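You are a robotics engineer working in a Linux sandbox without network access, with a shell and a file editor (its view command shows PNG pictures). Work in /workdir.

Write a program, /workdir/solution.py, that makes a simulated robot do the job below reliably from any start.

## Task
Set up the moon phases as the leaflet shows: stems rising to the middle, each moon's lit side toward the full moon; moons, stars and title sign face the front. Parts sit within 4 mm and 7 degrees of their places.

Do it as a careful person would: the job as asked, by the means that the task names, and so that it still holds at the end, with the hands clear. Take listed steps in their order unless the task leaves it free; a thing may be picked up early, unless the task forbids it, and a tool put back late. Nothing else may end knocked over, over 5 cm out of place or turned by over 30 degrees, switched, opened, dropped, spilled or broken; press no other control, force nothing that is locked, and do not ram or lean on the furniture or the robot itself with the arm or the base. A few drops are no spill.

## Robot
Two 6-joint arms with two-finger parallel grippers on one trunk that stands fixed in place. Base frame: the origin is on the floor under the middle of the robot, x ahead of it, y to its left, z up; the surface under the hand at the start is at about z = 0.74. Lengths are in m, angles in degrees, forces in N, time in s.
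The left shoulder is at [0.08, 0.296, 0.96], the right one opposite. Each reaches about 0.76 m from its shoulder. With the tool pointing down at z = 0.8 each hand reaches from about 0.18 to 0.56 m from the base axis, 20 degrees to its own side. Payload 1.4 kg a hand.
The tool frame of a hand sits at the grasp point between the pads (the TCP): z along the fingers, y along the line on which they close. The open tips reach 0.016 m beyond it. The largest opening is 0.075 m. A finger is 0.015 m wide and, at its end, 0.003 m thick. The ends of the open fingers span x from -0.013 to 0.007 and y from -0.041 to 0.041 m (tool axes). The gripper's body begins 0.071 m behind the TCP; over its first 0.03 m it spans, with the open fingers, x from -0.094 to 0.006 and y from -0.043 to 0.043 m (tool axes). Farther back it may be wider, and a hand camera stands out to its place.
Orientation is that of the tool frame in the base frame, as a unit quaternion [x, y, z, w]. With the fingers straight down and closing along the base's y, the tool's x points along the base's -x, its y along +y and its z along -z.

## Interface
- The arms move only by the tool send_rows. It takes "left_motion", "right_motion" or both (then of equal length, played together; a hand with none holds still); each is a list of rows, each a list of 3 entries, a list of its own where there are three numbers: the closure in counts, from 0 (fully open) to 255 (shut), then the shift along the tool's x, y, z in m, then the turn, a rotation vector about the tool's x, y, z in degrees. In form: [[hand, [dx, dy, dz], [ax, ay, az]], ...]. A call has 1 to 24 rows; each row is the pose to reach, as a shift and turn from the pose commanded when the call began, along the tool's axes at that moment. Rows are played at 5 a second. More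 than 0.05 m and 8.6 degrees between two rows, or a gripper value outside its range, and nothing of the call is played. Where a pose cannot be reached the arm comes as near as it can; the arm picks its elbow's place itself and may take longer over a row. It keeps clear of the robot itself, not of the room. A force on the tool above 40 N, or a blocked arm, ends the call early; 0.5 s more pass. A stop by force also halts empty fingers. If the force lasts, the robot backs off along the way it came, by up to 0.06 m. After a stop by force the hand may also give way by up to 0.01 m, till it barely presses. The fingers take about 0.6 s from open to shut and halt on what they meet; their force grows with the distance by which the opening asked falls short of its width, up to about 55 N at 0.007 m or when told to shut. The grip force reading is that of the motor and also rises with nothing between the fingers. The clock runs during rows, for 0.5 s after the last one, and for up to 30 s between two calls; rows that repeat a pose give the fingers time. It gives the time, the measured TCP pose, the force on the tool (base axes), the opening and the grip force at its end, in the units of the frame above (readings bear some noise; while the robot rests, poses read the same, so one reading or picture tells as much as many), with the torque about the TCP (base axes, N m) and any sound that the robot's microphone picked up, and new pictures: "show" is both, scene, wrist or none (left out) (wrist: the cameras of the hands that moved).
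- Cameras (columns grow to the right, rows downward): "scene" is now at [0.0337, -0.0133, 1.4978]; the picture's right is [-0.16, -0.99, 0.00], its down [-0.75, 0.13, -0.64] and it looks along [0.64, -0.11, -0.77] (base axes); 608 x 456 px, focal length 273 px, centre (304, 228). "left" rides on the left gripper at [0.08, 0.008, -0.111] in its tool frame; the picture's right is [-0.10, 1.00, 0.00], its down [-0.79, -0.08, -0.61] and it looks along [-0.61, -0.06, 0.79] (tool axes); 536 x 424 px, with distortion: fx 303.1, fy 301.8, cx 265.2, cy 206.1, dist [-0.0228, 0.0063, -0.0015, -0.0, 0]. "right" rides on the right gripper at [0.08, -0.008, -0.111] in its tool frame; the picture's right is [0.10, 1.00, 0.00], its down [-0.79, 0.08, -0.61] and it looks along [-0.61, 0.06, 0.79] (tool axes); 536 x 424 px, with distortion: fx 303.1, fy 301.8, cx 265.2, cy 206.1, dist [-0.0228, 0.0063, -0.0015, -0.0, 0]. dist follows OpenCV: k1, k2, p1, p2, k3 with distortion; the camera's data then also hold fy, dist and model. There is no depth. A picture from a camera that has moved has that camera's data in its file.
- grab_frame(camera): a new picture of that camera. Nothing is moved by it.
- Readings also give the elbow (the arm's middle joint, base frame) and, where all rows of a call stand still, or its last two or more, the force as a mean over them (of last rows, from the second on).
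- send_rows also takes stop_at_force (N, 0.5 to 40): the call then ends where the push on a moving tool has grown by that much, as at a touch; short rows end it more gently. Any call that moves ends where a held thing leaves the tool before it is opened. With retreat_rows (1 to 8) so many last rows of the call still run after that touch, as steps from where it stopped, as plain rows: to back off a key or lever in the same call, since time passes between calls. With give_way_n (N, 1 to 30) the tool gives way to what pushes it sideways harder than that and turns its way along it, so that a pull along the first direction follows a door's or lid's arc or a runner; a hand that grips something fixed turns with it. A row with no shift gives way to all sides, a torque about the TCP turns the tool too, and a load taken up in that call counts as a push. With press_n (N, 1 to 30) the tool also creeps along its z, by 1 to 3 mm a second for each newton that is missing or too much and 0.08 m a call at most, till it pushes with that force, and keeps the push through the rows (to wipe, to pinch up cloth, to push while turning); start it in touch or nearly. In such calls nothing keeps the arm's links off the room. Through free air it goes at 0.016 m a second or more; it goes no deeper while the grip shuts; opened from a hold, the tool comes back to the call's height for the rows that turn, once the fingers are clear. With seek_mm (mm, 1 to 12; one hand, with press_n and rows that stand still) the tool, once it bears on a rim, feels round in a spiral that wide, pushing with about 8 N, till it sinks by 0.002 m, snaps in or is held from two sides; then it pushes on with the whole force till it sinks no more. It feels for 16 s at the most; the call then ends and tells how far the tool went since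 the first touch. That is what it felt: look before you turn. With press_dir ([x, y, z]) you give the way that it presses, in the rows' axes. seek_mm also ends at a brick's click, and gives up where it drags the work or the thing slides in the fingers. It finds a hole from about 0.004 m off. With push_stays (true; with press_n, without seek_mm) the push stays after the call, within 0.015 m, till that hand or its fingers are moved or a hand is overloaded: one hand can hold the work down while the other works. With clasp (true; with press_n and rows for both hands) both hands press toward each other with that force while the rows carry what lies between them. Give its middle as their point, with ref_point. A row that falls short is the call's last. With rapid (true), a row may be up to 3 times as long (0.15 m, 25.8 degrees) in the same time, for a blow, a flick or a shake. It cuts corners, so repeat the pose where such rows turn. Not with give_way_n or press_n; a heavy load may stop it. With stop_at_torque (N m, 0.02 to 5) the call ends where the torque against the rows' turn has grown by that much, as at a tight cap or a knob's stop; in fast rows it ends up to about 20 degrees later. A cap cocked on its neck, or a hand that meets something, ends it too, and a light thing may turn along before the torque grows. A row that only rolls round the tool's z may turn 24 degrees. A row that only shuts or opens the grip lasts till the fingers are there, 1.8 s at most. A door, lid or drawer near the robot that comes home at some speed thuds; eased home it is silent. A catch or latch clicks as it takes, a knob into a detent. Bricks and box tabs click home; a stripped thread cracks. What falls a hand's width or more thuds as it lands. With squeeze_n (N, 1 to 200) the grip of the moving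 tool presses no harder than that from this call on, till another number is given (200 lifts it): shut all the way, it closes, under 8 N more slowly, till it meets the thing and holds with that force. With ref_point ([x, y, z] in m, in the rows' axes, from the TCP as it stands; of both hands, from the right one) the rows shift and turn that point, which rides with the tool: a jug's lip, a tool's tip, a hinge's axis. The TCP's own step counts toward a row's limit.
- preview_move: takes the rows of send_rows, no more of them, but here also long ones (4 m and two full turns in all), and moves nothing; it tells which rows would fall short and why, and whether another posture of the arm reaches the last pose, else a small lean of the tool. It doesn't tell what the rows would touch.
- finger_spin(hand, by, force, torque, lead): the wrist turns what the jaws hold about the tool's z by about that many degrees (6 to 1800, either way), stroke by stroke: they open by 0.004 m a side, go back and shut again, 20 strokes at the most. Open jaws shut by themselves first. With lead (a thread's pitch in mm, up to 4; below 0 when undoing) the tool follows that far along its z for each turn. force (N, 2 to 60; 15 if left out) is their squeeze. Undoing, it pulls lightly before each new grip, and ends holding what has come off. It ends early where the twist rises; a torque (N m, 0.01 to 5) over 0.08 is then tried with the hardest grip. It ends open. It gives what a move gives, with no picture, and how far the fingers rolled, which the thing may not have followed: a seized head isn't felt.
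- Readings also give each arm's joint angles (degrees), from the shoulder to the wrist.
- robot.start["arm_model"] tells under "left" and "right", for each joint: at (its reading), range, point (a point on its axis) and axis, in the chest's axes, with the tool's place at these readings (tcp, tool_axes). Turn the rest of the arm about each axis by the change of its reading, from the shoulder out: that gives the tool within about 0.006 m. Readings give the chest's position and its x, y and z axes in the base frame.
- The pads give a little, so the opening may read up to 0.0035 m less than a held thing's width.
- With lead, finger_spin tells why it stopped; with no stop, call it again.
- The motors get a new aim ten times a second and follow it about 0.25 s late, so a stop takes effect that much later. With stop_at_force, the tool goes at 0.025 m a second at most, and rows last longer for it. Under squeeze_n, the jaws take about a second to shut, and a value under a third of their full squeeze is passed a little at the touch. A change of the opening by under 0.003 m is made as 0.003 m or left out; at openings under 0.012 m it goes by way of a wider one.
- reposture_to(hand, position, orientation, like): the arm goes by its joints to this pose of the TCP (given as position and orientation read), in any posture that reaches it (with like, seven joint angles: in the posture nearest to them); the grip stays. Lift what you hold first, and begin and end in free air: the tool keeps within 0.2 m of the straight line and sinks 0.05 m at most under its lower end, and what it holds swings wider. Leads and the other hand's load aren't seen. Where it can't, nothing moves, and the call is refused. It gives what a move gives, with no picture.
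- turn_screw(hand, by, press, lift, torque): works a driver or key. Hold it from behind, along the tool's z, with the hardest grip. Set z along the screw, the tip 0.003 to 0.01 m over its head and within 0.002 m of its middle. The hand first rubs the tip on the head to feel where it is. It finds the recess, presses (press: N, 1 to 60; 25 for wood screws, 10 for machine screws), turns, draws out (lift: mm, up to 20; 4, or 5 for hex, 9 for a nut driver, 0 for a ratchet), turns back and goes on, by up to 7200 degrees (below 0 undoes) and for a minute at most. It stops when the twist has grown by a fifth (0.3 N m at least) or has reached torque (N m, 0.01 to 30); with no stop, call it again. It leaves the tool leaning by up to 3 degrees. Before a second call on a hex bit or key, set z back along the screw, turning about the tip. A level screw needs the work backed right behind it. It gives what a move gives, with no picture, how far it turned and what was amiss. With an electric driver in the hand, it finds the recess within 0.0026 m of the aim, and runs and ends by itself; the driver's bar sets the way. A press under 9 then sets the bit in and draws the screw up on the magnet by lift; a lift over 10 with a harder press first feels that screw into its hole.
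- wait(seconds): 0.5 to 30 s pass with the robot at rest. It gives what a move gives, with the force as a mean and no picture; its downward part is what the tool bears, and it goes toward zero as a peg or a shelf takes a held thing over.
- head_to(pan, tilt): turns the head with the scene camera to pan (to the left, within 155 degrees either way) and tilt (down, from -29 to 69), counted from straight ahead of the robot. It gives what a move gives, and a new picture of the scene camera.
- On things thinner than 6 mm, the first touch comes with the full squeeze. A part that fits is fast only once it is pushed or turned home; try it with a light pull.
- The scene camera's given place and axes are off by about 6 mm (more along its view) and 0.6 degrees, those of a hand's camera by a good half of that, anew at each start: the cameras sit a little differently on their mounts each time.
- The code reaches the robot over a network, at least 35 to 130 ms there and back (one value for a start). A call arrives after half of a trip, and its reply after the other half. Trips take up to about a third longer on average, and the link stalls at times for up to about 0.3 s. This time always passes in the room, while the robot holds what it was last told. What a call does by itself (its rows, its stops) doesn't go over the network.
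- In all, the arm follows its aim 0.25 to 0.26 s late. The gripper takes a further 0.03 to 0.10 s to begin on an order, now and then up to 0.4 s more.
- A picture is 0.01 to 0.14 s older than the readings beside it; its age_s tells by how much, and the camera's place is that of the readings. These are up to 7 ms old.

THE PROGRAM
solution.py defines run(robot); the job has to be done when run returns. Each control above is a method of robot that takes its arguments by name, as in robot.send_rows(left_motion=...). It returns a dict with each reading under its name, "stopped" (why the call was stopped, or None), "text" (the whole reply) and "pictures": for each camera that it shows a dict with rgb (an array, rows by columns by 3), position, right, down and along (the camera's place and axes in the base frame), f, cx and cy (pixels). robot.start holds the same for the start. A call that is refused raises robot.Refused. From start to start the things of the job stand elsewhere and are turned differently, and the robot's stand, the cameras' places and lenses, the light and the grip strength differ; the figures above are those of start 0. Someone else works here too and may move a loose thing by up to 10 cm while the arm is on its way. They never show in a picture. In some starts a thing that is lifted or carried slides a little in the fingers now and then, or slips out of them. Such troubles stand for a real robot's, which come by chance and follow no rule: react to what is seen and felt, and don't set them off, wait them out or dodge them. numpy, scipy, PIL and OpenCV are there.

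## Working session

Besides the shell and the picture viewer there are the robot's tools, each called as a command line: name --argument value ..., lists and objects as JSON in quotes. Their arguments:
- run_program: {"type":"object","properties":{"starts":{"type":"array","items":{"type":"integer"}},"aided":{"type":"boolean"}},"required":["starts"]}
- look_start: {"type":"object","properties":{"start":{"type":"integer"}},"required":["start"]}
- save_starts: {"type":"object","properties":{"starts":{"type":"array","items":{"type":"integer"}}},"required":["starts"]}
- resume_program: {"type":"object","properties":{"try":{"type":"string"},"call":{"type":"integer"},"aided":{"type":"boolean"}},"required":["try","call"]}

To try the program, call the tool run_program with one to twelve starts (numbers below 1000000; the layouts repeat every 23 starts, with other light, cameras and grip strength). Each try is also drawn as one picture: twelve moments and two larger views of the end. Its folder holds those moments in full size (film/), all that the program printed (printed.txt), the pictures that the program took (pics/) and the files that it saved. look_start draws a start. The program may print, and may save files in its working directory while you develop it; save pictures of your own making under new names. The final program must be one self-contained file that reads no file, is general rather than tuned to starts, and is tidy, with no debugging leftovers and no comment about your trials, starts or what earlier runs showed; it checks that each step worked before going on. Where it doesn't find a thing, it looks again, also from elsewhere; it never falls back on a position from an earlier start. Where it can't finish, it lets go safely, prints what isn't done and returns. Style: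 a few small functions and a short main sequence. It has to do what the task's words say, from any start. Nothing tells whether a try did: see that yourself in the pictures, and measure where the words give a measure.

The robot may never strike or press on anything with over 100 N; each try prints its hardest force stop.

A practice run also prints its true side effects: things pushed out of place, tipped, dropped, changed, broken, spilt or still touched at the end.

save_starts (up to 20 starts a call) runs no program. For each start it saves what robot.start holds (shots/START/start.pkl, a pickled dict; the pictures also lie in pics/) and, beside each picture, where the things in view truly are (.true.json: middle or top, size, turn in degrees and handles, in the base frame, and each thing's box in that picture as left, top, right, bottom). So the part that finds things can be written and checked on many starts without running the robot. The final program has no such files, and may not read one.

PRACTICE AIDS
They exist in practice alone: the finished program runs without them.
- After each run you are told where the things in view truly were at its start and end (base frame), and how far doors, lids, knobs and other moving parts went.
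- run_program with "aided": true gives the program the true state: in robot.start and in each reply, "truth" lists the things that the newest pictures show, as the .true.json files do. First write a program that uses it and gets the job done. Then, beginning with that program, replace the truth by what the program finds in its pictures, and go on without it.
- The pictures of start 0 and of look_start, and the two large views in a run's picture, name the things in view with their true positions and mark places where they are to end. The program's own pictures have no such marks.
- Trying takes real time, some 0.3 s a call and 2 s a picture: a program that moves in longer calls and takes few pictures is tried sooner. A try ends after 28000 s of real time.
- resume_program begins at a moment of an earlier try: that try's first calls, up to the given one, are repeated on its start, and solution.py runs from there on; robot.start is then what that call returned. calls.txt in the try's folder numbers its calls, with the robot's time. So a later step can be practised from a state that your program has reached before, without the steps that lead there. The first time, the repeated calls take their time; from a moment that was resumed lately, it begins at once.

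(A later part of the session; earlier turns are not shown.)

View /workdir/v/a.png

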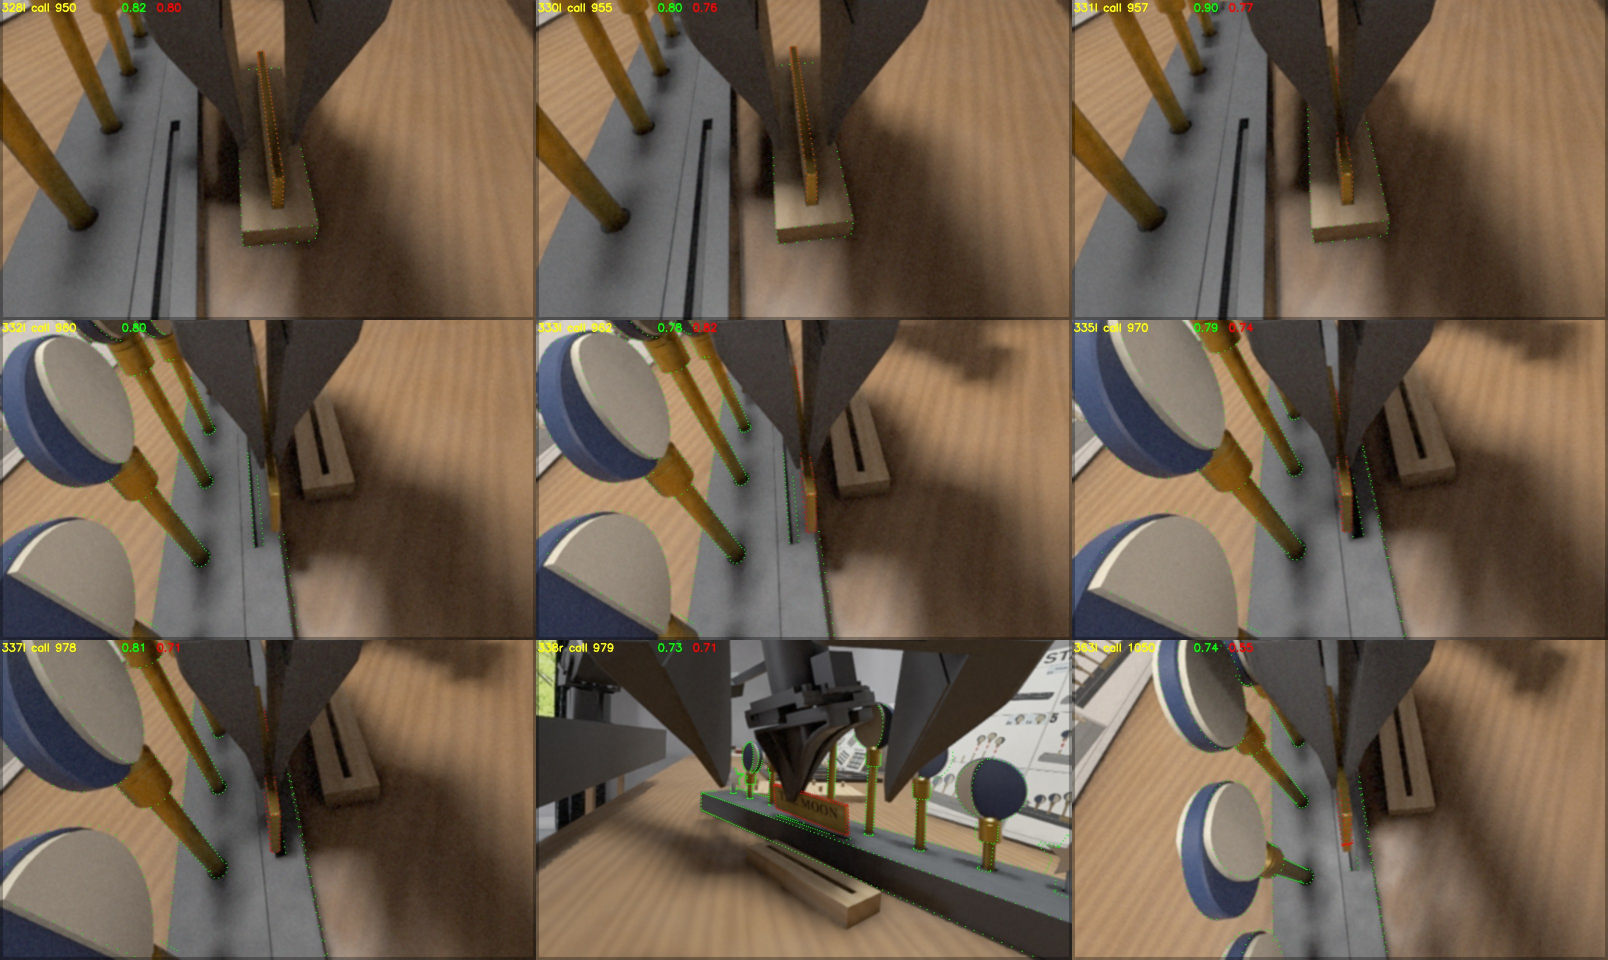

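```bash
cd /workdir; ls; wc -l src/*.py dev/*.py; cat src/a_geom.py src/b_vision.py
```

```text
dbg
dev
pics
runs
shots
solution.py
src
start0
v
   171 src/a_geom.py
   194 src/b_vision.py
   188 src/c_things.py
    94 src/d_survey.py
    83 src/d_tmoons.py
   189 src/e_arm.py
   100 src/f_plan.py
    69 src/f_route.py
   358 src/g_steps.py
    29 dev/base.py
     8 dev/data.py
     5 dev/dv.py
     4 dev/ed.py
    20 dev/fing.py
   104 dev/hooks.py
    17 dev/k2.py
    31 dev/kin.py
    12 dev/lib.py
    12 dev/mont.py
    11 dev/sol_resume_moons.py
     3 dev/sol_whole.py
    17 dev/t1.py
    11 dev/t10.py
    30 dev/t11.py
    18 dev/t12.py
    32 dev/t13.py
    13 dev/t14.py
    34 dev/t2.py
    23 dev/t3.py
    26 dev/t4.py
     9 dev/t5.py
    10 dev/t6.py
    13 dev/t7.py
    15 dev/t8.py
     7 dev/t9.py
    16 dev/top.py
     6 dev/truth.py
   118 dev/vis.py
    11 dev/vw.py
  2111 total
"""Sets up the moon-phase display: stems, moons, stars and title sign, in the order of the leaflet.

The head camera gives a map of the table. The hand cameras give exact poses by fitting edge models of the
things to their pictures. Every grip and every insertion is looked at, corrected and checked.
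Poses are 4x4 matrices; a part's origin is its foot, z runs up, x along its width and -y to its front.
"""
import itertools

import cv2
import numpy as np
from numpy.linalg import inv, norm
from scipy.optimize import linear_sum_assignment
from scipy.sparse import coo_matrix
from scipy.sparse.csgraph import dijkstra
from scipy.spatial import ConvexHull
from scipy.spatial.transform import Rotation

TABLE = 0.74
OPEN = 0.075


class Setback(Exception):
    """A step did not work out; the caller may look again and retry."""


# ---------------------------------------------------------------- poses

def shift(x=0.0, y=0.0, z=0.0):
    T = np.eye(4)
    T[:3, 3] = x, y, z
    return T


def turn(axis, degrees):
    i, j = {"x": (1, 2), "y": (2, 0), "z": (0, 1)}[axis]
    c, s = np.cos(np.radians(degrees)), np.sin(np.radians(degrees))
    T = np.eye(4)
    T[i, i], T[i, j], T[j, i], T[j, j] = c, -s, s, c
    return T


def pose(rotation, position):
    T = shift(*position)
    T[:3, :3] = rotation.as_matrix()
    return T


def upright(x, y, z, yaw):
    return shift(x, y, z) @ turn("z", yaw)


def hand(yaw, tilt):
    """Fingers down, then tilted forward, away from the camera, toward the heading yaw."""
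    return turn("z", yaw) @ turn("y", 180 - tilt)


def put(T, points):
    return np.asarray(points) @ T[:3, :3].T + T[:3, 3]


def nudge(step):
    return pose(Rotation.from_rotvec(step[3:]), step[:3])


def between(A, B):
    """Shift and rotation vector that lead from A to B, in the axes of A."""
    D = inv(A) @ B
    return np.r_[D[:3, 3], Rotation.from_matrix(D[:3, :3]).as_rotvec()]


def yaw_of(T):
    return np.degrees(np.arctan2(T[1, 0], T[0, 0]))


def lean_of(T):
    return np.degrees(np.arccos(np.clip(T[2, 2], -1, 1)))


def wrap(degrees, period=360):
    return (degrees + period / 2) % period - period / 2


def lattice(*axes):
    return np.stack(np.meshgrid(*axes, indexing="ij"), -1).reshape(-1, len(axes))


def span(low, high, step):
    return np.linspace(low, high, int(np.ceil(abs(high - low) / step - 1e-6)) + 1)


# ---------------------------------------------------------------- arm and gripper

JOINT_LOW = np.array([-145, -88, 14, -88, -88, -118])
JOINT_HIGH = np.array([145, 118, 165, 88, 88, 118])


def tool_pose(side, q):
    """Forward kinematics; side is 1 for the left arm and -1 for the right one."""
    return (shift(0.06, 0.3 * side, 0.96) @ turn("z", q[0]) @ shift(0.02) @ turn("y", q[1])
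            @ shift(z=0.264) @ turn("y", q[2]) @ shift(-0.06, 0, 0.245) @ turn("y", q[3])
            @ shift(z=0.074) @ turn("x", q[4]) @ turn("z", q[5]) @ shift(0.044, 0, 0.1662))


def joints(side, T):
    """Inverse kinematics, elbow up, for one pose or a stack of them."""
    R = T[..., :3, :3]
    wrist = T[..., :3, 3] - R @ [0.044, 0, 0.1662] - [0.06, 0.3 * side, 0.96]
    heading = np.arctan2(wrist[..., 1], wrist[..., 0])
    c, s, z = np.cos(heading), np.sin(heading), R[..., 2]
    pitch = np.arctan2(z[..., 0] * c + z[..., 1] * s, z[..., 2]) % (2 * np.pi)
    swing = np.arcsin(np.clip(z[..., 0] * s - z[..., 1] * c, -1, 1))
    axis = np.stack([np.cos(pitch) * c, np.cos(pitch) * s, -np.sin(pitch)], -1)
    roll = np.arctan2(-(R[..., 1] * axis).sum(-1), (R[..., 0] * axis).sum(-1))
    out = np.hypot(wrist[..., 0], wrist[..., 1]) - 0.02 - 0.074 * np.sin(pitch)
    high = wrist[..., 2] - 0.074 * np.cos(pitch)
    upper, fore = 0.264, np.hypot(0.245, 0.06)
    bend = np.arccos(np.clip((out ** 2 + high ** 2 - upper ** 2 - fore ** 2) / (2 * upper * fore), -1, 1))
    shoulder = np.arctan2(out, high) - np.arctan2(fore * np.sin(bend), upper + fore * np.cos(bend))
    elbow = bend + np.arctan2(0.06, 0.245)
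    return np.degrees(np.stack([heading, shoulder, elbow, pitch - shoulder - elbow, swing, roll], -1))


def ease(side, T):
    """Degrees to the nearest joint limit; the stretched elbow counts as a wide limit."""
    q = joints(side, T)
    return np.minimum(np.minimum(q - JOINT_LOW, JOINT_HIGH - q).min(-1), (q[..., 2] - 30) / 2)


def prism(outline):
    """Corners of a finger piece, from (x, z, thickness) in mm."""
    return np.array([(x, y, z) for x, z, thick in outline for y in (0, thick)]) / 1000


FINGER = [prism([(7, 16, 3), (-4, 16, 3), (-33, -16, 8), (7, -16, 8)]),
          prism([(7, -16, 8), (-33, -16, 8), (-56, -40, 14), (7, -55, 25), (7, -71, 25), (-56, -71, 25)]),
          prism([(-56, -40, 14), (-94, -56, 14), (-94, -71, 14), (-56, -71, 25)])]
FINGER_OUTLINE = np.array([[(-6, -0.3, 13), (-36, 1.3, -19)], [(7, 2.4, 13), (7, 7.2, -14)],
                           [(7, 9.4, -19), (7, 19.9, -44)], [(7, 0.6, 13.1), (7, 2, 13.1)]]) / 1000
BODY = [lattice((-0.094, 0.006), (-0.043, 0.043), (-0.101, -0.071)),
        lattice((-0.094, 0.006), (-0.05, 0.05), (-0.26, -0.101)),
        lattice((0.064, 0.106), (-0.024, 0.024), (-0.14, -0.1)),
        lattice((0.0, 0.08), (-0.02, 0.02), (-0.15, -0.115))]


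def faces_of(corners):
    return np.unique(ConvexHull(corners).equations.round(6), axis=0)


FINGER_FACES, BODY_FACES = [faces_of(piece) for piece in FINGER], [faces_of(piece) for piece in BODY]
BODY_POINTS = np.vstack([lattice(*[span(a, b, 0.025) for a, b in zip(piece[0], piece[-1])]) for piece in BODY])


def finger_corners(gap):
    return [(piece + [0, gap / 2, 0]) * [1, sign, 1] for piece in FINGER for sign in (1, -1)]


def clearance(T, gap, cloud, load=None):
    """Distance from the gripper at T, and from the corners of its load, to the table and to a point cloud."""
    corners = np.vstack(finger_corners(gap) + BODY + ([] if load is None else [load]))
    room = min(put(T, corners)[:, 2].min() - TABLE, 0.05)
    P = put(inv(T), cloud)
    P = P[((P > corners.min(0) - 0.05) & (P < corners.max(0) + 0.05)).all(1)]
    if not len(P):
        return room
    folded = np.c_[P[:, 0], abs(P[:, 1]) - gap / 2, P[:, 2]]
    for points, solids in ((folded, FINGER_FACES), (P, BODY_FACES)):
        for faces in solids:
            room = min(room, (points @ faces[:, :3].T + faces[:, 3]).max(1).min())
    if load is not None:
        room = min(room, norm(P[:, None] - load[None], axis=2).min())
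    return room


# ---------------------------------------------------------------- pictures and edge models

class Shot:
    """A picture with its camera's pose; free marks the pixels that nothing known hides."""

    def __init__(self, picture):
        axes = np.c_[picture["right"], picture["down"], picture["along"]]
        self.camera = pose(Rotation.from_matrix(axes), picture["position"])
        self.focal = np.array([picture["f"], picture.get("fy", picture["f"])])
        self.centre = np.array([picture["cx"], picture["cy"]])
        self.lens = picture.get("dist", np.zeros(5))
        self.rgb = cv2.GaussianBlur(picture["rgb"].astype(np.float32), (0, 0), 0.7)
        self.free = np.pad(np.ones(np.array(self.rgb.shape[:2]) - 6, np.uint8), 3)

    def pixels(self, T, points):
        X = put(inv(self.camera) @ T, points)
        u = X[..., :2] / np.maximum(X[..., 2:], 0.01)
        x, y, r = u[..., :1], u[..., 1:], np.minimum((u * u).sum(-1, keepdims=True), 4)
        k1, k2, p1, p2 = self.lens[:4]
        skew = np.concatenate([2 * p1 * x * y + p2 * (r + 2 * x * x), p1 * (r + 2 * y * y) + 2 * p2 * x * y], -1)
        return np.clip((u * (1 + k1 * r + k2 * r * r) + skew) * self.focal + self.centre, -5000, 5000)

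    def eye(self, T):
        return (inv(T) @ self.camera)[:3, 3]

    def without(self, T, solids):
        """The same picture with the outlines of convex solids hidden."""
        other = object.__new__(Shot)
        other.__dict__.update(self.__dict__, free=self.free.copy())
        for solid in solids:
            if put(inv(self.camera) @ T, solid)[:, 2].min() < 0.005:
                continue
            outline = cv2.convexHull(self.pixels(T, solid).round().astype(np.int32))
            cv2.fillConvexPoly(other.free, outline, 0)
            cv2.polylines(other.free, [outline], True, 0, 6)
        return other


def sample(image, pixels):
    rows = pixels.astype(np.float32).reshape(len(pixels), -1, 2)
    return cv2.remap(image, rows, None, cv2.INTER_LINEAR).reshape(pixels.shape[:-1] + image.shape[2:])


def tones(rgb):
    """Lightness and two colour ratios that do not change with shade: green to red and blue to green."""
    log = np.log(rgb + 8)
    return np.stack([log.mean(-1), log[..., 1] - log[..., 0], log[..., 2] - log[..., 1]], -1)


def line(a, b, step=0.003):
    """Edge points, each a position and a direction."""
    a, b = np.array(a, float), np.array(b, float)
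    count = max(2, round(norm(b - a) / step))
    return np.c_[a + np.outer((np.arange(count) + 0.5) / count, b - a), np.tile((b - a) / norm(b - a), (count, 1))]


def arc(centre, radius, degrees, u=(1, 0, 0), v=(0, 1, 0)):
    c, s = np.cos(np.radians(degrees))[:, None], np.sin(np.radians(degrees))[:, None]
    return np.c_[centre + radius * (c * u + s * v), c * v - s * u]


def hole(x, y, z, radius):
    return arc(np.array([x, y, z]), radius, np.arange(0, 360, 30))


def box(eye, size, step=0.005):
    """The visible edges of a box that stands on z = 0."""
    x, y, z = size[0] / 2, size[1] / 2, size[2]
    corners, faces = [(-x, -y), (x, -y), (x, y), (-x, y)], [eye[1] < -y, eye[0] > x, eye[1] > y, eye[0] < -x]
    edges = []
    for i in range(4):
        a, b = corners[i], corners[(i + 1) % 4]
        edges.append(line([*a, z], [*b, z], step))
        if faces[i]:
            edges.append(line([*a, 0], [*b, 0], step))
        if faces[i] or faces[i - 1]:
            edges.append(line([*a, 0], [*a, z], step))
    return np.vstack(edges)


def rod(eye, radius, low, high, foot=False, top=False, step=0.003):
    """The outline of a cylinder round z."""
    near = np.r_[eye[:2], 0] / norm(eye[:2])
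    across, k = np.cross([0, 0, 1], near), min(radius / norm(eye[:2]), 1)
    sides = [radius * (k * near + sign * np.sqrt(1 - k * k) * across) for sign in (1, -1)]
    edges = [line(side + [0, 0, low], side + [0, 0, high], step) for side in sides]
    if foot:
        edges.append(arc(np.array([0, 0, low]), radius, span(-50, 50, 20), near, across))
    if top:
        edges.append(arc(np.array([0, 0, high]), radius, span(-50, 50, 20), -near, across))
    return np.vstack(edges)


def moved(T, edges):
    return np.c_[put(T, edges[:, :3]), edges[:, 3:] @ T[:3, :3].T]


def in_sight(points, eye, solids):
    """Which points have no solid, given as its pose and its faces, in their line of sight."""
    keep = np.ones(len(points), bool)
    for T, faces in solids:
        normals = faces[:, :3] @ T[:3, :3].T
        start = normals @ (eye - T[:3, 3]) + faces[:, 3]
        rate = (points - eye) @ normals.T + 1e-12
        cross = -start / rate
        keep &= np.where(rate < 0, cross, 0).max(1) > np.where(rate > 0, cross, 1).min(1).clip(max=0.995)
    return keep


def unhidden(edges, eye, solids):
    keep = in_sight(edges[:, :3], eye, solids)
    return edges[keep] if keep.any() else edges[:1]


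def edge_pixels(shot, T, edges):
    at = shot.pixels(T, edges[:, :3])
    along = shot.pixels(T, edges[:, :3] + 1e-4 * edges[:, 3:]) - at
    along /= norm(along, axis=1, keepdims=True) + 1e-12
    return at, along, np.c_[-along[:, 1], along[:, 0]]


def find_edges(shot, T, edges, reach):
    """For each model point the picture's edge next to it: its pixel, normal and weight, and what is in view."""
    at, along, across = edge_pixels(shot, T, edges)
    offsets = span(-reach - 1.5, reach + 1.5, 0.5)
    strip = at[:, None] + offsets[:, None] * across[:, None]
    profile = sum(sample(shot.rgb, strip + k * along[:, None]) for k in (-1.2, 0, 1.2)) / 3
    slope = norm((profile[:, 4:] - profile[:, :-4]) / (profile.mean(1, keepdims=True) + 12), axis=2) / 2
    offsets, middle = offsets[3:-3], slope[:, 1:-1]
    peaks = (middle >= slope[:, :-2]) & (middle > slope[:, 2:])
    merit = peaks * np.minimum(middle, 0.25) * np.exp(-(offsets / reach) ** 2)
    rows, best = np.arange(len(edges)), merit.argmax(1)
    a, b, c = (slope[rows, best + k] for k in range(3))
    offset = offsets[best] + np.clip(0.25 * (a - c) / np.minimum(a - 2 * b + c, -1e-9), -0.5, 0.5)
    in_view = sample(shot.free, at[:, None])[:, 0] > 0
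    weight = in_view * (merit.max(1) > 0) * np.clip((b - 0.025) / 0.06, 0, 1)
    return at + offset[:, None] * across, across, weight, in_view


def fit(views, model, T, spread, reaches=(8, 5, 3, 2, 2), start=None):
    """Refines the pose T of an edge model in one or more pictures.

    spread is how far T may be off (m and degrees, along its own axes). Gives the pose and the share of
    the visible model that lies on edges.
    """
    prior, T = T, T if start is None else start
    stiffness = np.diag(1 / np.r_[spread[:3], np.radians(spread[3:])] ** 2) * 2
    for reach in reaches:
        edges = [model(shot.eye(T)) for shot in views]
        found = [find_edges(shot, T, e, reach) for shot, e in zip(views, edges)]
        weight, in_view = (np.concatenate([f[k] for f in found]) for k in (2, 3))

        def misses(M):
            return np.concatenate([((shot.pixels(M, e[:, :3]) - f[0]) * f[1]).sum(1)
                                   for shot, e, f in zip(views, edges, found)])
        for _ in range(4):
            miss = misses(T)
            J = np.stack([misses(T @ nudge(step)) - miss for step in np.eye(6) * 1e-5], 1) / 1e-5
            w = weight / (1 + (miss / (0.4 * reach)) ** 2) ** 2
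            T = T @ nudge(-np.linalg.solve(J.T @ (J * w[:, None]) + stiffness,
                                           J.T @ (w * miss) + stiffness @ between(prior, T)))
    return T, (weight * (abs(miss) < 1)).sum() / max(in_view.sum(), 16)


def sweep(shot, model, T, reach, turns=(0,), zooms=(1,)):
    """Slides the model over the picture, up to reach pixels; gives the best pose for each turn and zoom."""
    log = np.log(cv2.GaussianBlur(shot.rgb, (0, 0), 1.0) + 12)
    gx, gy = cv2.Sobel(log, -1, 1, 0) / 8, cv2.Sobel(log, -1, 0, 1) / 8
    maps = np.stack([norm(gx * np.cos(a) + gy * np.sin(a), axis=2) for a in np.arange(8) * np.pi / 8])
    maps = np.clip(maps - 0.7 * np.roll(maps, 4, 0), 0, 0.07) / 0.07 - 0.3
    maps = np.stack([cv2.dilate(m, np.ones((3, 3))) for m in maps]) * shot.free
    maps = np.pad(maps, [(0, 0)] + [(2 * reach, 2 * reach)] * 2)
    edges, size, results = model(shot.eye(T)), 2 * reach + 1, []
    for angle, zoom in itertools.product(turns, zooms):
        M = turn("z", angle) @ inv(shot.camera) @ T
        M[:3, 3] /= zoom
        at, _, across = edge_pixels(shot, shot.camera @ M, edges)
        bins = (np.arctan2(across[:, 1], across[:, 0]) * 8 / np.pi).round().astype(int) % 8
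        at = at.round().astype(int) + reach
        inside = ((at >= 0) & (at < np.array(shot.free.shape[::-1]) + 2 * reach)).all(1)
        if inside.any():
            votes = sum(maps[k, v:v + size, u:u + size] for k, (u, v) in zip(bins[inside], at[inside]))
            slide = np.array(np.unravel_index(votes.argmax(), votes.shape))[::-1] - reach
            M[:2, 3] += slide / shot.focal * np.median(put(M, edges[inside, :3])[:, 2])
            results.append((votes.max(), shot.camera @ M))
    return [M for _, M in sorted(results, key=lambda r: -r[0])]


def search(shot, model, T, spread, reach, turns=(0,), zooms=(1,)):
    """The best of the fits that start from the best results of a sweep."""
    starts = sweep(shot, model, T, reach, turns, zooms)[:4]
    return max([fit([shot], model, T, spread, start=start) for start in [T] + starts], key=lambda f: f[1])
```

```bash
cd /workdir; cat src/c_things.py src/d_survey.py src/d_tmoons.py
```

```text
# ---------------------------------------------------------------- the things of the kit

class Thing:
    """Something that stands on the table, rests on another thing or rides in a hand."""
    lean = 0

    def __init__(self, name):
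        self.name, self.on, self.local, self.stem = name, None, None, None

    @property
    def pose(self):
        return self.local if self.on is None else self.on.pose @ self.local

    @property
    def known(self):
        return self.local is not None and getattr(self.on, "known", True)


class Board(Thing):
    """The stand, a rack or the slotted block; marks are the edges of its holes and slots."""

    def __init__(self, name, size, marks=()):
        super().__init__(name)
        self.size, self.marks = size, list(marks)
        self.points = lattice(*[span(-s / 2, s / 2, 0.008) for s in size[:2]], size[2:])

    def edges(self, eye):
        return np.vstack([box(eye, self.size)] + self.marks)


def cylinder(radius, low, high):
    return np.vstack([hole(0, 0, z, radius)[:, :3] for z in (low, high)])


def grips(width, heights, yaws, tilts, offsets=(0,)):
    """Ways to hold a part 10 mm behind the fingertips: the tool's pose in the part's frame, and the width."""
    return [(shift(x, 0, z) @ hand(yaw, tilt) @ shift(z=-0.006), width)
            for x, z, yaw, tilt in itertools.product(offsets, heights, yaws, tilts)]


class Stem(Thing):
    period, depth, play = 0, 0.018, [0.0003, 0.0003, 0.0003, 2, 2, 0.01]

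    def __init__(self, length):
        super().__init__(f"{length * 1000:.0f} mm stem")
        self.length = length
        self.points = lattice((-0.003, 0.003), (-0.003, 0.003), span(0, length, 0.005))
        self.solids = [cylinder(0.004, 0, length)]
        self.cores = [faces_of(cylinder(0.0032, 0.001, length - 0.001))]
        heights = [z for z in (length - 0.012, length - 0.028, length - 0.044) if z > 0.035]
        self.grips = grips(0.008, heights, [0], range(15, 61, 5))

    def edges(self, eye, low=0.0):
        return rod(eye, 0.004, low, self.length, foot=low == 0, top=True)


class Star(Thing):
    period, depth, middle, play = 180, 0.018, 0.040, [0.0003, 0.0003, 0.0003, 2, 2, 5]

    def __init__(self):
        super().__init__("star")
        angles, radii = np.radians(90 + 36 * np.arange(10)), np.tile([0.0158, 0.007], 5)
        self.outline = np.c_[radii * np.cos(angles), np.zeros(10), self.middle + radii * np.sin(angles)]
        self.solids = [np.vstack([self.outline + [0, y, 0] for y in (-0.003, 0.003)]),
                       cylinder(0.004, 0, 0.03)]
        self.cores = [faces_of(np.vstack([self.outline[np.array([1, 3, 5, 7, 9, tip])] * 0.9 + [0, y, self.middle / 10]
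                                          for y in (-0.0025, 0.0025)])) for tip in range(0, 10, 2)]
        self.cores.append(faces_of(cylinder(0.0032, 0.001, 0.03)))
        self.points = np.vstack([self.solids[0], lattice((-0.003, 0.003), (-0.003, 0.003), span(0, 0.03, 0.005))])
        self.grips = grips(0.006, [self.middle + 0.002], (0, 180), range(0, 56, 5))

    def edges(self, eye, low=0.0):
        near = np.array([0, 0.003 * np.sign(eye[1]), 0])
        edges = [rod(eye, 0.004, low, 0.025, foot=low == 0)]
        for i, (a, b) in enumerate(zip(self.outline, np.roll(self.outline, -1, 0))):
            if i not in (4, 5):
                edges.append(line(a + near, b + near, 0.002))
                if np.cross([0, 1, 0], b - a) @ (eye - a) > 0:
                    edges += [line(a - near, b - near, 0.002), line(a - near, a + near, 0.002)]
        return np.vstack(edges)


class Moon(Thing):
    """terminator is where the lit part begins, in radii along x: -1 for the full moon."""
    depth, middle, radius, play = 0.011, 0.037, 0.022, [0.0015, 0.0015, 0.0003, 1, 1, 5]

    def __init__(self, name, terminator):
        super().__init__(name)
        self.terminator, self.period = terminator, 180 if terminator == -1 else 360
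        rim = self.rim(np.arange(0, 360, 15), 0)[:, :3]
        self.solids = [np.vstack([rim + [0, y, 0] for y in (-0.0045, 0.0045)]),
                       cylinder(0.007, 0, 0.016)]
        self.cores = [faces_of(np.vstack([self.rim(np.arange(0, 360, 20), y, 0.0212)[:, :3] for y in (-0.0026, 0.0026)])),
                      faces_of(cylinder(0.0062, 0.0005, 0.016))]
        inner = lattice(span(-0.012, 0.012, 0.008), (-0.0045, 0.0045), self.middle + span(-0.012, 0.012, 0.008))
        self.points = np.vstack(self.solids + [inner])
        self.grips = (grips(0.009, [self.middle + 0.01, self.middle + 0.017], (0, 180), range(0, 56, 5))
                      + grips(0.044, [self.middle], (90, -90), range(15, 56, 5)))

    def rim(self, degrees, y, radius=radius):
        return arc(np.array([0, y, self.middle]), radius, degrees, v=(0, 0, 1))

    def edges(self, eye, low=0.0):
        near, angles = np.sign(eye[1]), np.arange(-68, 249, 8)
        outward = np.c_[np.cos(np.radians(angles)), np.zeros(len(angles)), np.sin(np.radians(angles))]
        facing = outward @ (eye - [0, 0, self.middle]) > self.radius
        lit = (outward[:, 0] > 0) | (self.terminator == -1)
        edges = [rod(eye, 0.007, 0, 0.012, foot=True, step=0.002), self.rim(angles[facing], -0.003 * near),
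                 self.rim(angles[facing == lit], 0.003 * near), self.rim(angles[lit & ~facing], 0.0045 * near, 0.0215)]
        if self.terminator > -1 and abs(eye[1]) > 0.15 * norm(eye):
            edges.append(self.rim(span(-60, 60, 10), 0.0045 * near, 0.0215) * [self.terminator, 1, 1, self.terminator, 1, 1])
        return unhidden(np.vstack(edges), eye, [(np.eye(4), faces) for faces in self.cores])


class Sign(Thing):
    """It goes in leaning to the front, so that the gripper's body clears the moons."""
    lean = 12
    period, depth, size, play = 360, 0.008, (0.1, 0.004, 0.028), [0.001, 0.0005, 0.0003, 3, 0.2, 0.5]

    def __init__(self):
        super().__init__("title sign")
        self.points = lattice(span(-0.05, 0.05, 0.005), (-0.002, 0.002), (0, 0.014, 0.028))
        self.solids = [lattice((-0.05, 0.05), (-0.002, 0.002), (0, 0.028))]
        self.cores = [faces_of(lattice((-0.049, 0.049), (-0.0015, 0.0015), (0.001, 0.027)))]
        self.grips = grips(0.004, [0.027], (0, 180), range(0, 31, 5), (-0.02, 0, 0.02))

    def edges(self, eye, low=0.0):
        edges = box(eye, self.size, 0.003)
        return edges[edges[:, 2] >= low]


HOLE_Y, SLOT_Y, STAND_TOP = 0.010, -0.021, 0.026
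STEMS = [(0.116, 0, (0, 1)), (0.094, 0.05, (1, 0)), (0.094, -0.05, (1, 1)), (0.072, 0.1, (-1, 0)),
         (0.072, -0.1, (-1, 1)), (0.05, 0.15, (0, -1)), (0.05, -0.15, (-1, -1))]
STARS = [(-0.195, (0, 0)), (0.195, (1, -1))]
MOONS = [("full moon", -1), ("gibbous moon", -0.5), ("half moon", 0), ("crescent moon", 0.5)]
# The robot's own plate and shoulders, and the room's door beside the table.
FIXTURES = [lattice((0.11, 0.135, 0.16), span(-0.42, 0.42, 0.015), (0.8, 0.85, 0.9)),
            *[hole(0.06, y, z, 0.07)[:, :3] for y in (-0.3, 0.3) for z in span(0.92, 1.1, 0.03)],
            lattice(span(0.0, 0.24, 0.03), [-0.53], span(0.75, 1.3, 0.03))]


class Kit:
    """All things and where they are believed to be. A part's place is its goal in the stand's frame."""

    def __init__(self):
        slot = [line((-0.051, SLOT_Y + y, STAND_TOP), (0.051, SLOT_Y + y, STAND_TOP)) for y in (-0.0025, 0.0025)]
        holes = [hole(x, HOLE_Y, STAND_TOP - 0.0015, 0.0043) for x in [s[1] for s in STEMS] + [s[0] for s in STARS]]
        self.stand = Board("stand", (0.43, 0.064, STAND_TOP), slot + holes)
        self.stem_rack = Board("stem rack", (0.15, 0.185, 0.018), [
            hole(x, y - 0.0025, 0.0172, 0.0046) for x, y in lattice((-0.055, 0, 0.055), (-0.065, 0, 0.065))])
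        self.moon_rack = Board("moon rack", (0.15, 0.22, 0.014))
        self.block = Board("slotted block", (0.12, 0.032, 0.014))
        self.leaflet = Thing("leaflet")
        self.boards = [self.stand, self.stem_rack, self.moon_rack, self.block]
        self.stems, self.stars, self.moons, self.sign = [], [], [], Sign()
        for length, x, cell in STEMS:
            self.stems.append(self.racked(Stem(length), x, cell))
            moon = Moon(*MOONS[round(abs(x) / 0.05)])
            moon.stem = self.stems[-1]
            moon.place = moon.stem.place @ upright(0, 0, length - Moon.depth, 180 * (x > 0))
            self.moons.append(moon)
        self.stars = [self.racked(Star(), x, cell) for x, cell in STARS]
        self.sign.on, self.sign.local = self.block, shift(z=0.006)
        self.sign.place = shift(0, SLOT_Y, STAND_TOP - Sign.depth)
        self.parts = self.stems + self.moons + self.stars + [self.sign]

    def racked(self, part, x, cell):
        part.on, part.local = self.stem_rack, shift(0.055 * cell[0], 0.065 * cell[1] - 0.0025, 0.004)
        part.place = shift(x, HOLE_Y, STAND_TOP - part.depth)
        return part

    def model(self, board):
        """Edge model of a board with the parts that are on it."""
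        parts = [p for p in self.parts if p.on is board]
        cores = [(p.local, faces) for p in parts for faces in p.cores]

        def edges(eye):
            found = [moved(p.local, p.edges(put(inv(p.local), eye), board.size[2] - p.local[2, 3] + 0.002)) for p in parts]
            return unhidden(np.vstack([board.edges(eye)] + found), eye, cores)
        return edges

    def cloud(self, *skip):
        """Points on all that a hand must keep clear of."""
        things = [t for t in self.boards + self.parts + [self.leaflet] if t not in skip and t.known]
        return np.vstack([put(t.pose, t.points) for t in things] + FIXTURES)


# ---------------------------------------------------------------- map of the table

CELL = 0.0025
MAP_X, MAP_Y = np.arange(0.15, 0.9, CELL), np.arange(-0.7, 0.7, CELL)


def table_map(shot, height):
    """The picture as seen from straight above: its tones, less those of the bare table."""
    spots = lattice(MAP_X, MAP_Y, [TABLE + height]).reshape(len(MAP_X), len(MAP_Y), 3)
    pixels = shot.pixels(np.eye(4), spots)
    tone = tones(sample(shot.rgb, pixels))
    middle = (abs(spots[..., 0] - 0.42) < 0.22) & (abs(spots[..., 1]) < 0.4)
    return (tone - np.median(tone[middle], 0)) * sample(shot.free, pixels)[..., None]


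def rectangle(likeness, size, border=0.0125):
    """The place and yaw at which a rectangle stands out best from its border, and by how much."""
    inner = np.round(np.array(size[:2]) / CELL / 2).astype(int) * 2 + 1
    outer, best = inner + 2 * round(border / CELL), (-1, None)
    middle = np.array(likeness.shape[::-1]) / 2
    for yaw in range(-180, 0, 3):
        warp = cv2.getRotationMatrix2D(tuple(middle), -yaw, 1) + [[0, 0, 300 - middle[0]], [0, 0, 300 - middle[1]]]
        turned = cv2.warpAffine(likeness.astype(np.float32), warp, (600, 600))
        inside, whole = (cv2.boxFilter(turned, -1, tuple(box_size[::-1]), normalize=False) for box_size in (inner, outer))
        score = inside / inner.prod() - (whole - inside) / (outer.prod() - inner.prod())
        _, top, _, at = cv2.minMaxLoc(score.astype(np.float32))
        if top > best[0]:
            column, row = cv2.invertAffineTransform(warp) @ [*at, 1]
            best = top, upright(MAP_X[0] + row * CELL, MAP_Y[0] + column * CELL, TABLE, yaw)
    return best


def footprint(T, size, margin=0.0):
    local = put(inv(T), lattice(MAP_X, MAP_Y, [TABLE]))[:, :2]
    return (abs(local) < np.array(size[:2]) / 2 + margin).all(1).reshape(len(MAP_X), len(MAP_Y))


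def find_leaflet(kit, tone):
    """The leaflet is the large white patch; its lower edge stands on the table and it leans back from there."""
    paper = ((tone[..., 0] > 0.05) & (tone[..., 1] > 0.17) & (tone[..., 2] > 0.2)).astype(np.uint8)
    paper[:, abs(MAP_Y) > 0.45] = 0
    count, labels, stats, _ = cv2.connectedComponentsWithStats(paper)
    if count < 2 or stats[1:, cv2.CC_STAT_AREA].max() < 1500:
        return np.zeros(paper.shape, bool)
    rows, columns = np.nonzero(labels == 1 + stats[1:, cv2.CC_STAT_AREA].argmax())
    hull = cv2.convexHull(np.c_[columns, rows].astype(np.int32))
    corners = cv2.approxPolyDP(hull, 4, True)[:, 0]
    corners = np.c_[MAP_X[corners[:, 1]], MAP_Y[corners[:, 0]]]
    sides = [(a, b) for a, b in zip(corners, np.roll(corners, -1, 0)) if abs(a - b)[1] > max(0.2, abs(a - b)[0])]
    a, b = sorted(min(sides, key=lambda s: s[0][0] + s[1][0]), key=lambda p: -p[1])
    kit.leaflet.local = upright(*(a + b) / 2, TABLE, np.degrees(np.arctan2(*(b - a)[::-1])))
    kit.leaflet.points = put(turn("x", -20), lattice(span(-0.215, 0.215, 0.012), [0], span(0, 0.29, 0.012)))
    return cv2.dilate(cv2.fillConvexPoly(np.zeros_like(paper), hull, 1), np.ones((5, 5))) > 0


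def level(T):
    return upright(T[0, 3], T[1, 3], TABLE, yaw_of(T))


def settle_board(kit, shot, board, T):
    """Fits a board both ways round; a board seen before keeps its way."""
    ways = [T, T @ turn("z", 180)]
    if board.local is not None:
        ways = [min(ways, key=lambda M: abs(wrap(yaw_of(M) - yaw_of(board.local))))]
    elif board in (kit.block, kit.moon_rack):
        ways = [T]
    fits = [fit([shot], kit.model(board), M, [0.01, 0.01, 0.002, 0.3, 0.3, 3], (3, 2, 2)) for M in ways]
    T, quality = max(fits, key=lambda f: f[1])
    board.local = level(T)


def map_table(kit, shot):
    """Finds the leaflet and the boards in a picture of the head camera; gives those that it misses."""
    missing, taken = [], find_leaflet(kit, table_map(shot, 0))
    tone = table_map(shot, 0.016)
    light, grey, blue = tone.transpose(2, 0, 1)
    slate = np.clip((grey - 0.12) / 0.12, 0, 1) * (light < 0.2)
    brass = np.clip(-blue / 0.15, 0, 1) * (grey > 0)
    wood = np.maximum(np.clip((grey - 0.6 * np.maximum(blue, 0)) / 0.08, 0, 1) * (blue < 0.17), brass)
    wood *= ~cv2.dilate(cv2.morphologyEx((slate > 0.9).astype(np.uint8), cv2.MORPH_OPEN, np.ones((15, 15))),
                        np.ones((5, 5))).astype(bool)
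    filled = cv2.morphologyEx(wood, cv2.MORPH_CLOSE, np.ones((13, 13))) / 2 + wood / 2
    left = np.clip(0.5 + MAP_Y / 0.2, 0.3, 1)
    for board, likeness in ((kit.stand, slate), (kit.moon_rack, filled * left), (kit.stem_rack, wood), (kit.block, wood)):
        score, T = rectangle(likeness * ~taken, board.size)
        board.score = score
        if score < 0.3:
            missing.append(board)
            continue
        settle_board(kit, shot, board, T)
        taken |= footprint(board.local, board.size, 0.008)
    return missing


# ---------------------------------------------------------------- telling the moons apart

def colour_maps(shot, rack):
    """How much each pixel looks like navy (-1 to 1) and like brass (0 to 1), judged against the rack's wood."""
    tone = tones(shot.rgb)
    pixels = shot.pixels(rack.pose, rack.points)[:, None]
    tone -= np.median(sample(tone, pixels)[sample(shot.free, pixels) > 0], 0)
    blue = tone[..., 1] + tone[..., 2]
    navy, brass = np.clip((blue - tone[..., 0] / 4 - 0.32) / 0.08, -1, 1), np.clip((-blue - 0.3) / 0.2, 0, 1)
    return np.dstack([navy, brass]).astype(np.float32) * shot.free[..., None]


def moon_skin():
    """Evenly spread points on a moon's rim and faces: position, normal, and x in parts of the half chord."""
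    outward = arc(np.zeros(3), 1, np.arange(-20, 201, 10), v=(0, 0, 1))[:, :3]
    rim = [np.c_[Moon.radius * outward + [0, y, 0], outward, -np.ones(len(outward)) * 2] for y in (-0.0015, 0.0015)]
    disc = lattice(span(-0.0195, 0.0195, 0.003), [0], span(-0.018, 0.018, 0.004))
    disc = disc[norm(disc, axis=1) < 0.0205]
    chord = disc[:, 0] / np.sqrt(Moon.radius ** 2 - disc[:, 2] ** 2)
    faces = [np.c_[disc + [0, 0.004 * s, 0], np.tile([0, s, 0], (len(disc), 1)), chord] for s in (1, -1)]
    return np.vstack(rim + faces) + [0, 0, Moon.middle, 0, 0, 0, 0]


SKIN = moon_skin()


def navy_votes(views, maps, spots, yaw, skin, others=()):
    """For moons at the spots, how much navy the pictures show at each point of the skin."""
    votes, turned = 0, moved(turn("z", yaw), skin[:, :6])
    points = spots[:, None] + turned[:, :3]
    for shot, image in zip(views, maps):
        sight = shot.camera[:3, 3] - points
        weight = np.clip((sight * turned[:, 3:]).sum(2) / norm(sight, axis=2), 0, 1)
        weight *= in_sight(points.mean(0), shot.camera[:3, 3], others)
        votes += weight * sample(image[..., 0], shot.pixels(np.eye(4), points))
    return votes


def moon_spots(views, maps, spots, count):
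    """The poses, among the spots and all yaws, at which rims and sockets of standing moons are seen best."""
    socket = spots[:, None] + lattice([0], [0], (0.001, 0.005, 0.009))
    brass = sum(sample(image[..., 1], shot.pixels(np.eye(4), socket)).mean(1) for shot, image in zip(views, maps))
    likely = np.argsort(-brass)[:1200]
    spots, yaws, rim = spots[likely], np.arange(0, 180, 12), SKIN[SKIN[:, 6] < -1][::2]
    scores = np.array([4 * navy_votes(views, maps, spots, yaw, rim).mean(1) + brass[likely] for yaw in yaws])
    found = []
    for _ in range(count):
        k, i = np.unravel_index(scores.argmax(), scores.shape)
        found.append(upright(*spots[i], yaws[k]))
        scores[:, norm(spots - spots[i], axis=1) < 0.024] = -9
    return found


def phase_fits(views, maps, T, others, moons):
    """For each of the moons, the pose near T in which its dark part explains the most navy, and how much."""
    spots, yaws = T[:3, 3] + lattice(*[span(-0.006, 0.006, 0.002)] * 2, [0]), np.arange(0, 360, 10)
    votes = np.array([navy_votes(views, maps, spots, yaw, SKIN, others) for yaw in yaws])
    fits = []
    for moon in moons:
        scores = votes @ (SKIN[:, 6] < moon.terminator)
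        k, i = np.unravel_index(scores.argmax(), scores.shape)
        fits.append((scores[k, i], upright(*spots[i], yaws[k])))
    return fits


def name_moons(kit, moons, views):
    """Finds the moons that stand on their rack and tells each one's phase and lit side."""
    rack = kit.moon_rack
    maps = [colour_maps(shot, rack) for shot in views]
    spots = put(rack.pose, lattice(span(-0.075, 0.075, 0.0025), span(-0.11, 0.11, 0.0025), rack.size[2:]))
    poses = moon_spots(views, maps, spots, len(moons))
    cores = [(T, moons[0].cores[0]) for T in poses]
    fits = [phase_fits(views, maps, T, cores[:j] + cores[j + 1:], moons) for j, T in enumerate(poses)]
    merit = np.array([[score - abs(wrap(yaw_of(T) - yaw_of(kit.stand.pose @ moon.place))) / 1000
                       for moon, (score, T) in zip(moons, row)] for row in fits])
    for j, i in zip(*linear_sum_assignment(-merit)):
        moon, T = moons[i], fits[j][i][1]
        others = [(inv(T) @ M, faces) for M, faces in cores[:j] + cores[j + 1:]]
        seen, quality = fit(views, lambda eye: unhidden(moon.edges(eye), eye, others), T,
                            [0.003, 0.003, 0.001, 0.3, 0.3, 8], (5, 3, 2, 2))
        moon.on, moon.local = rack, inv(rack.pose) @ upright(*seen[:2, 3], T[2, 3], yaw_of(seen))
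```

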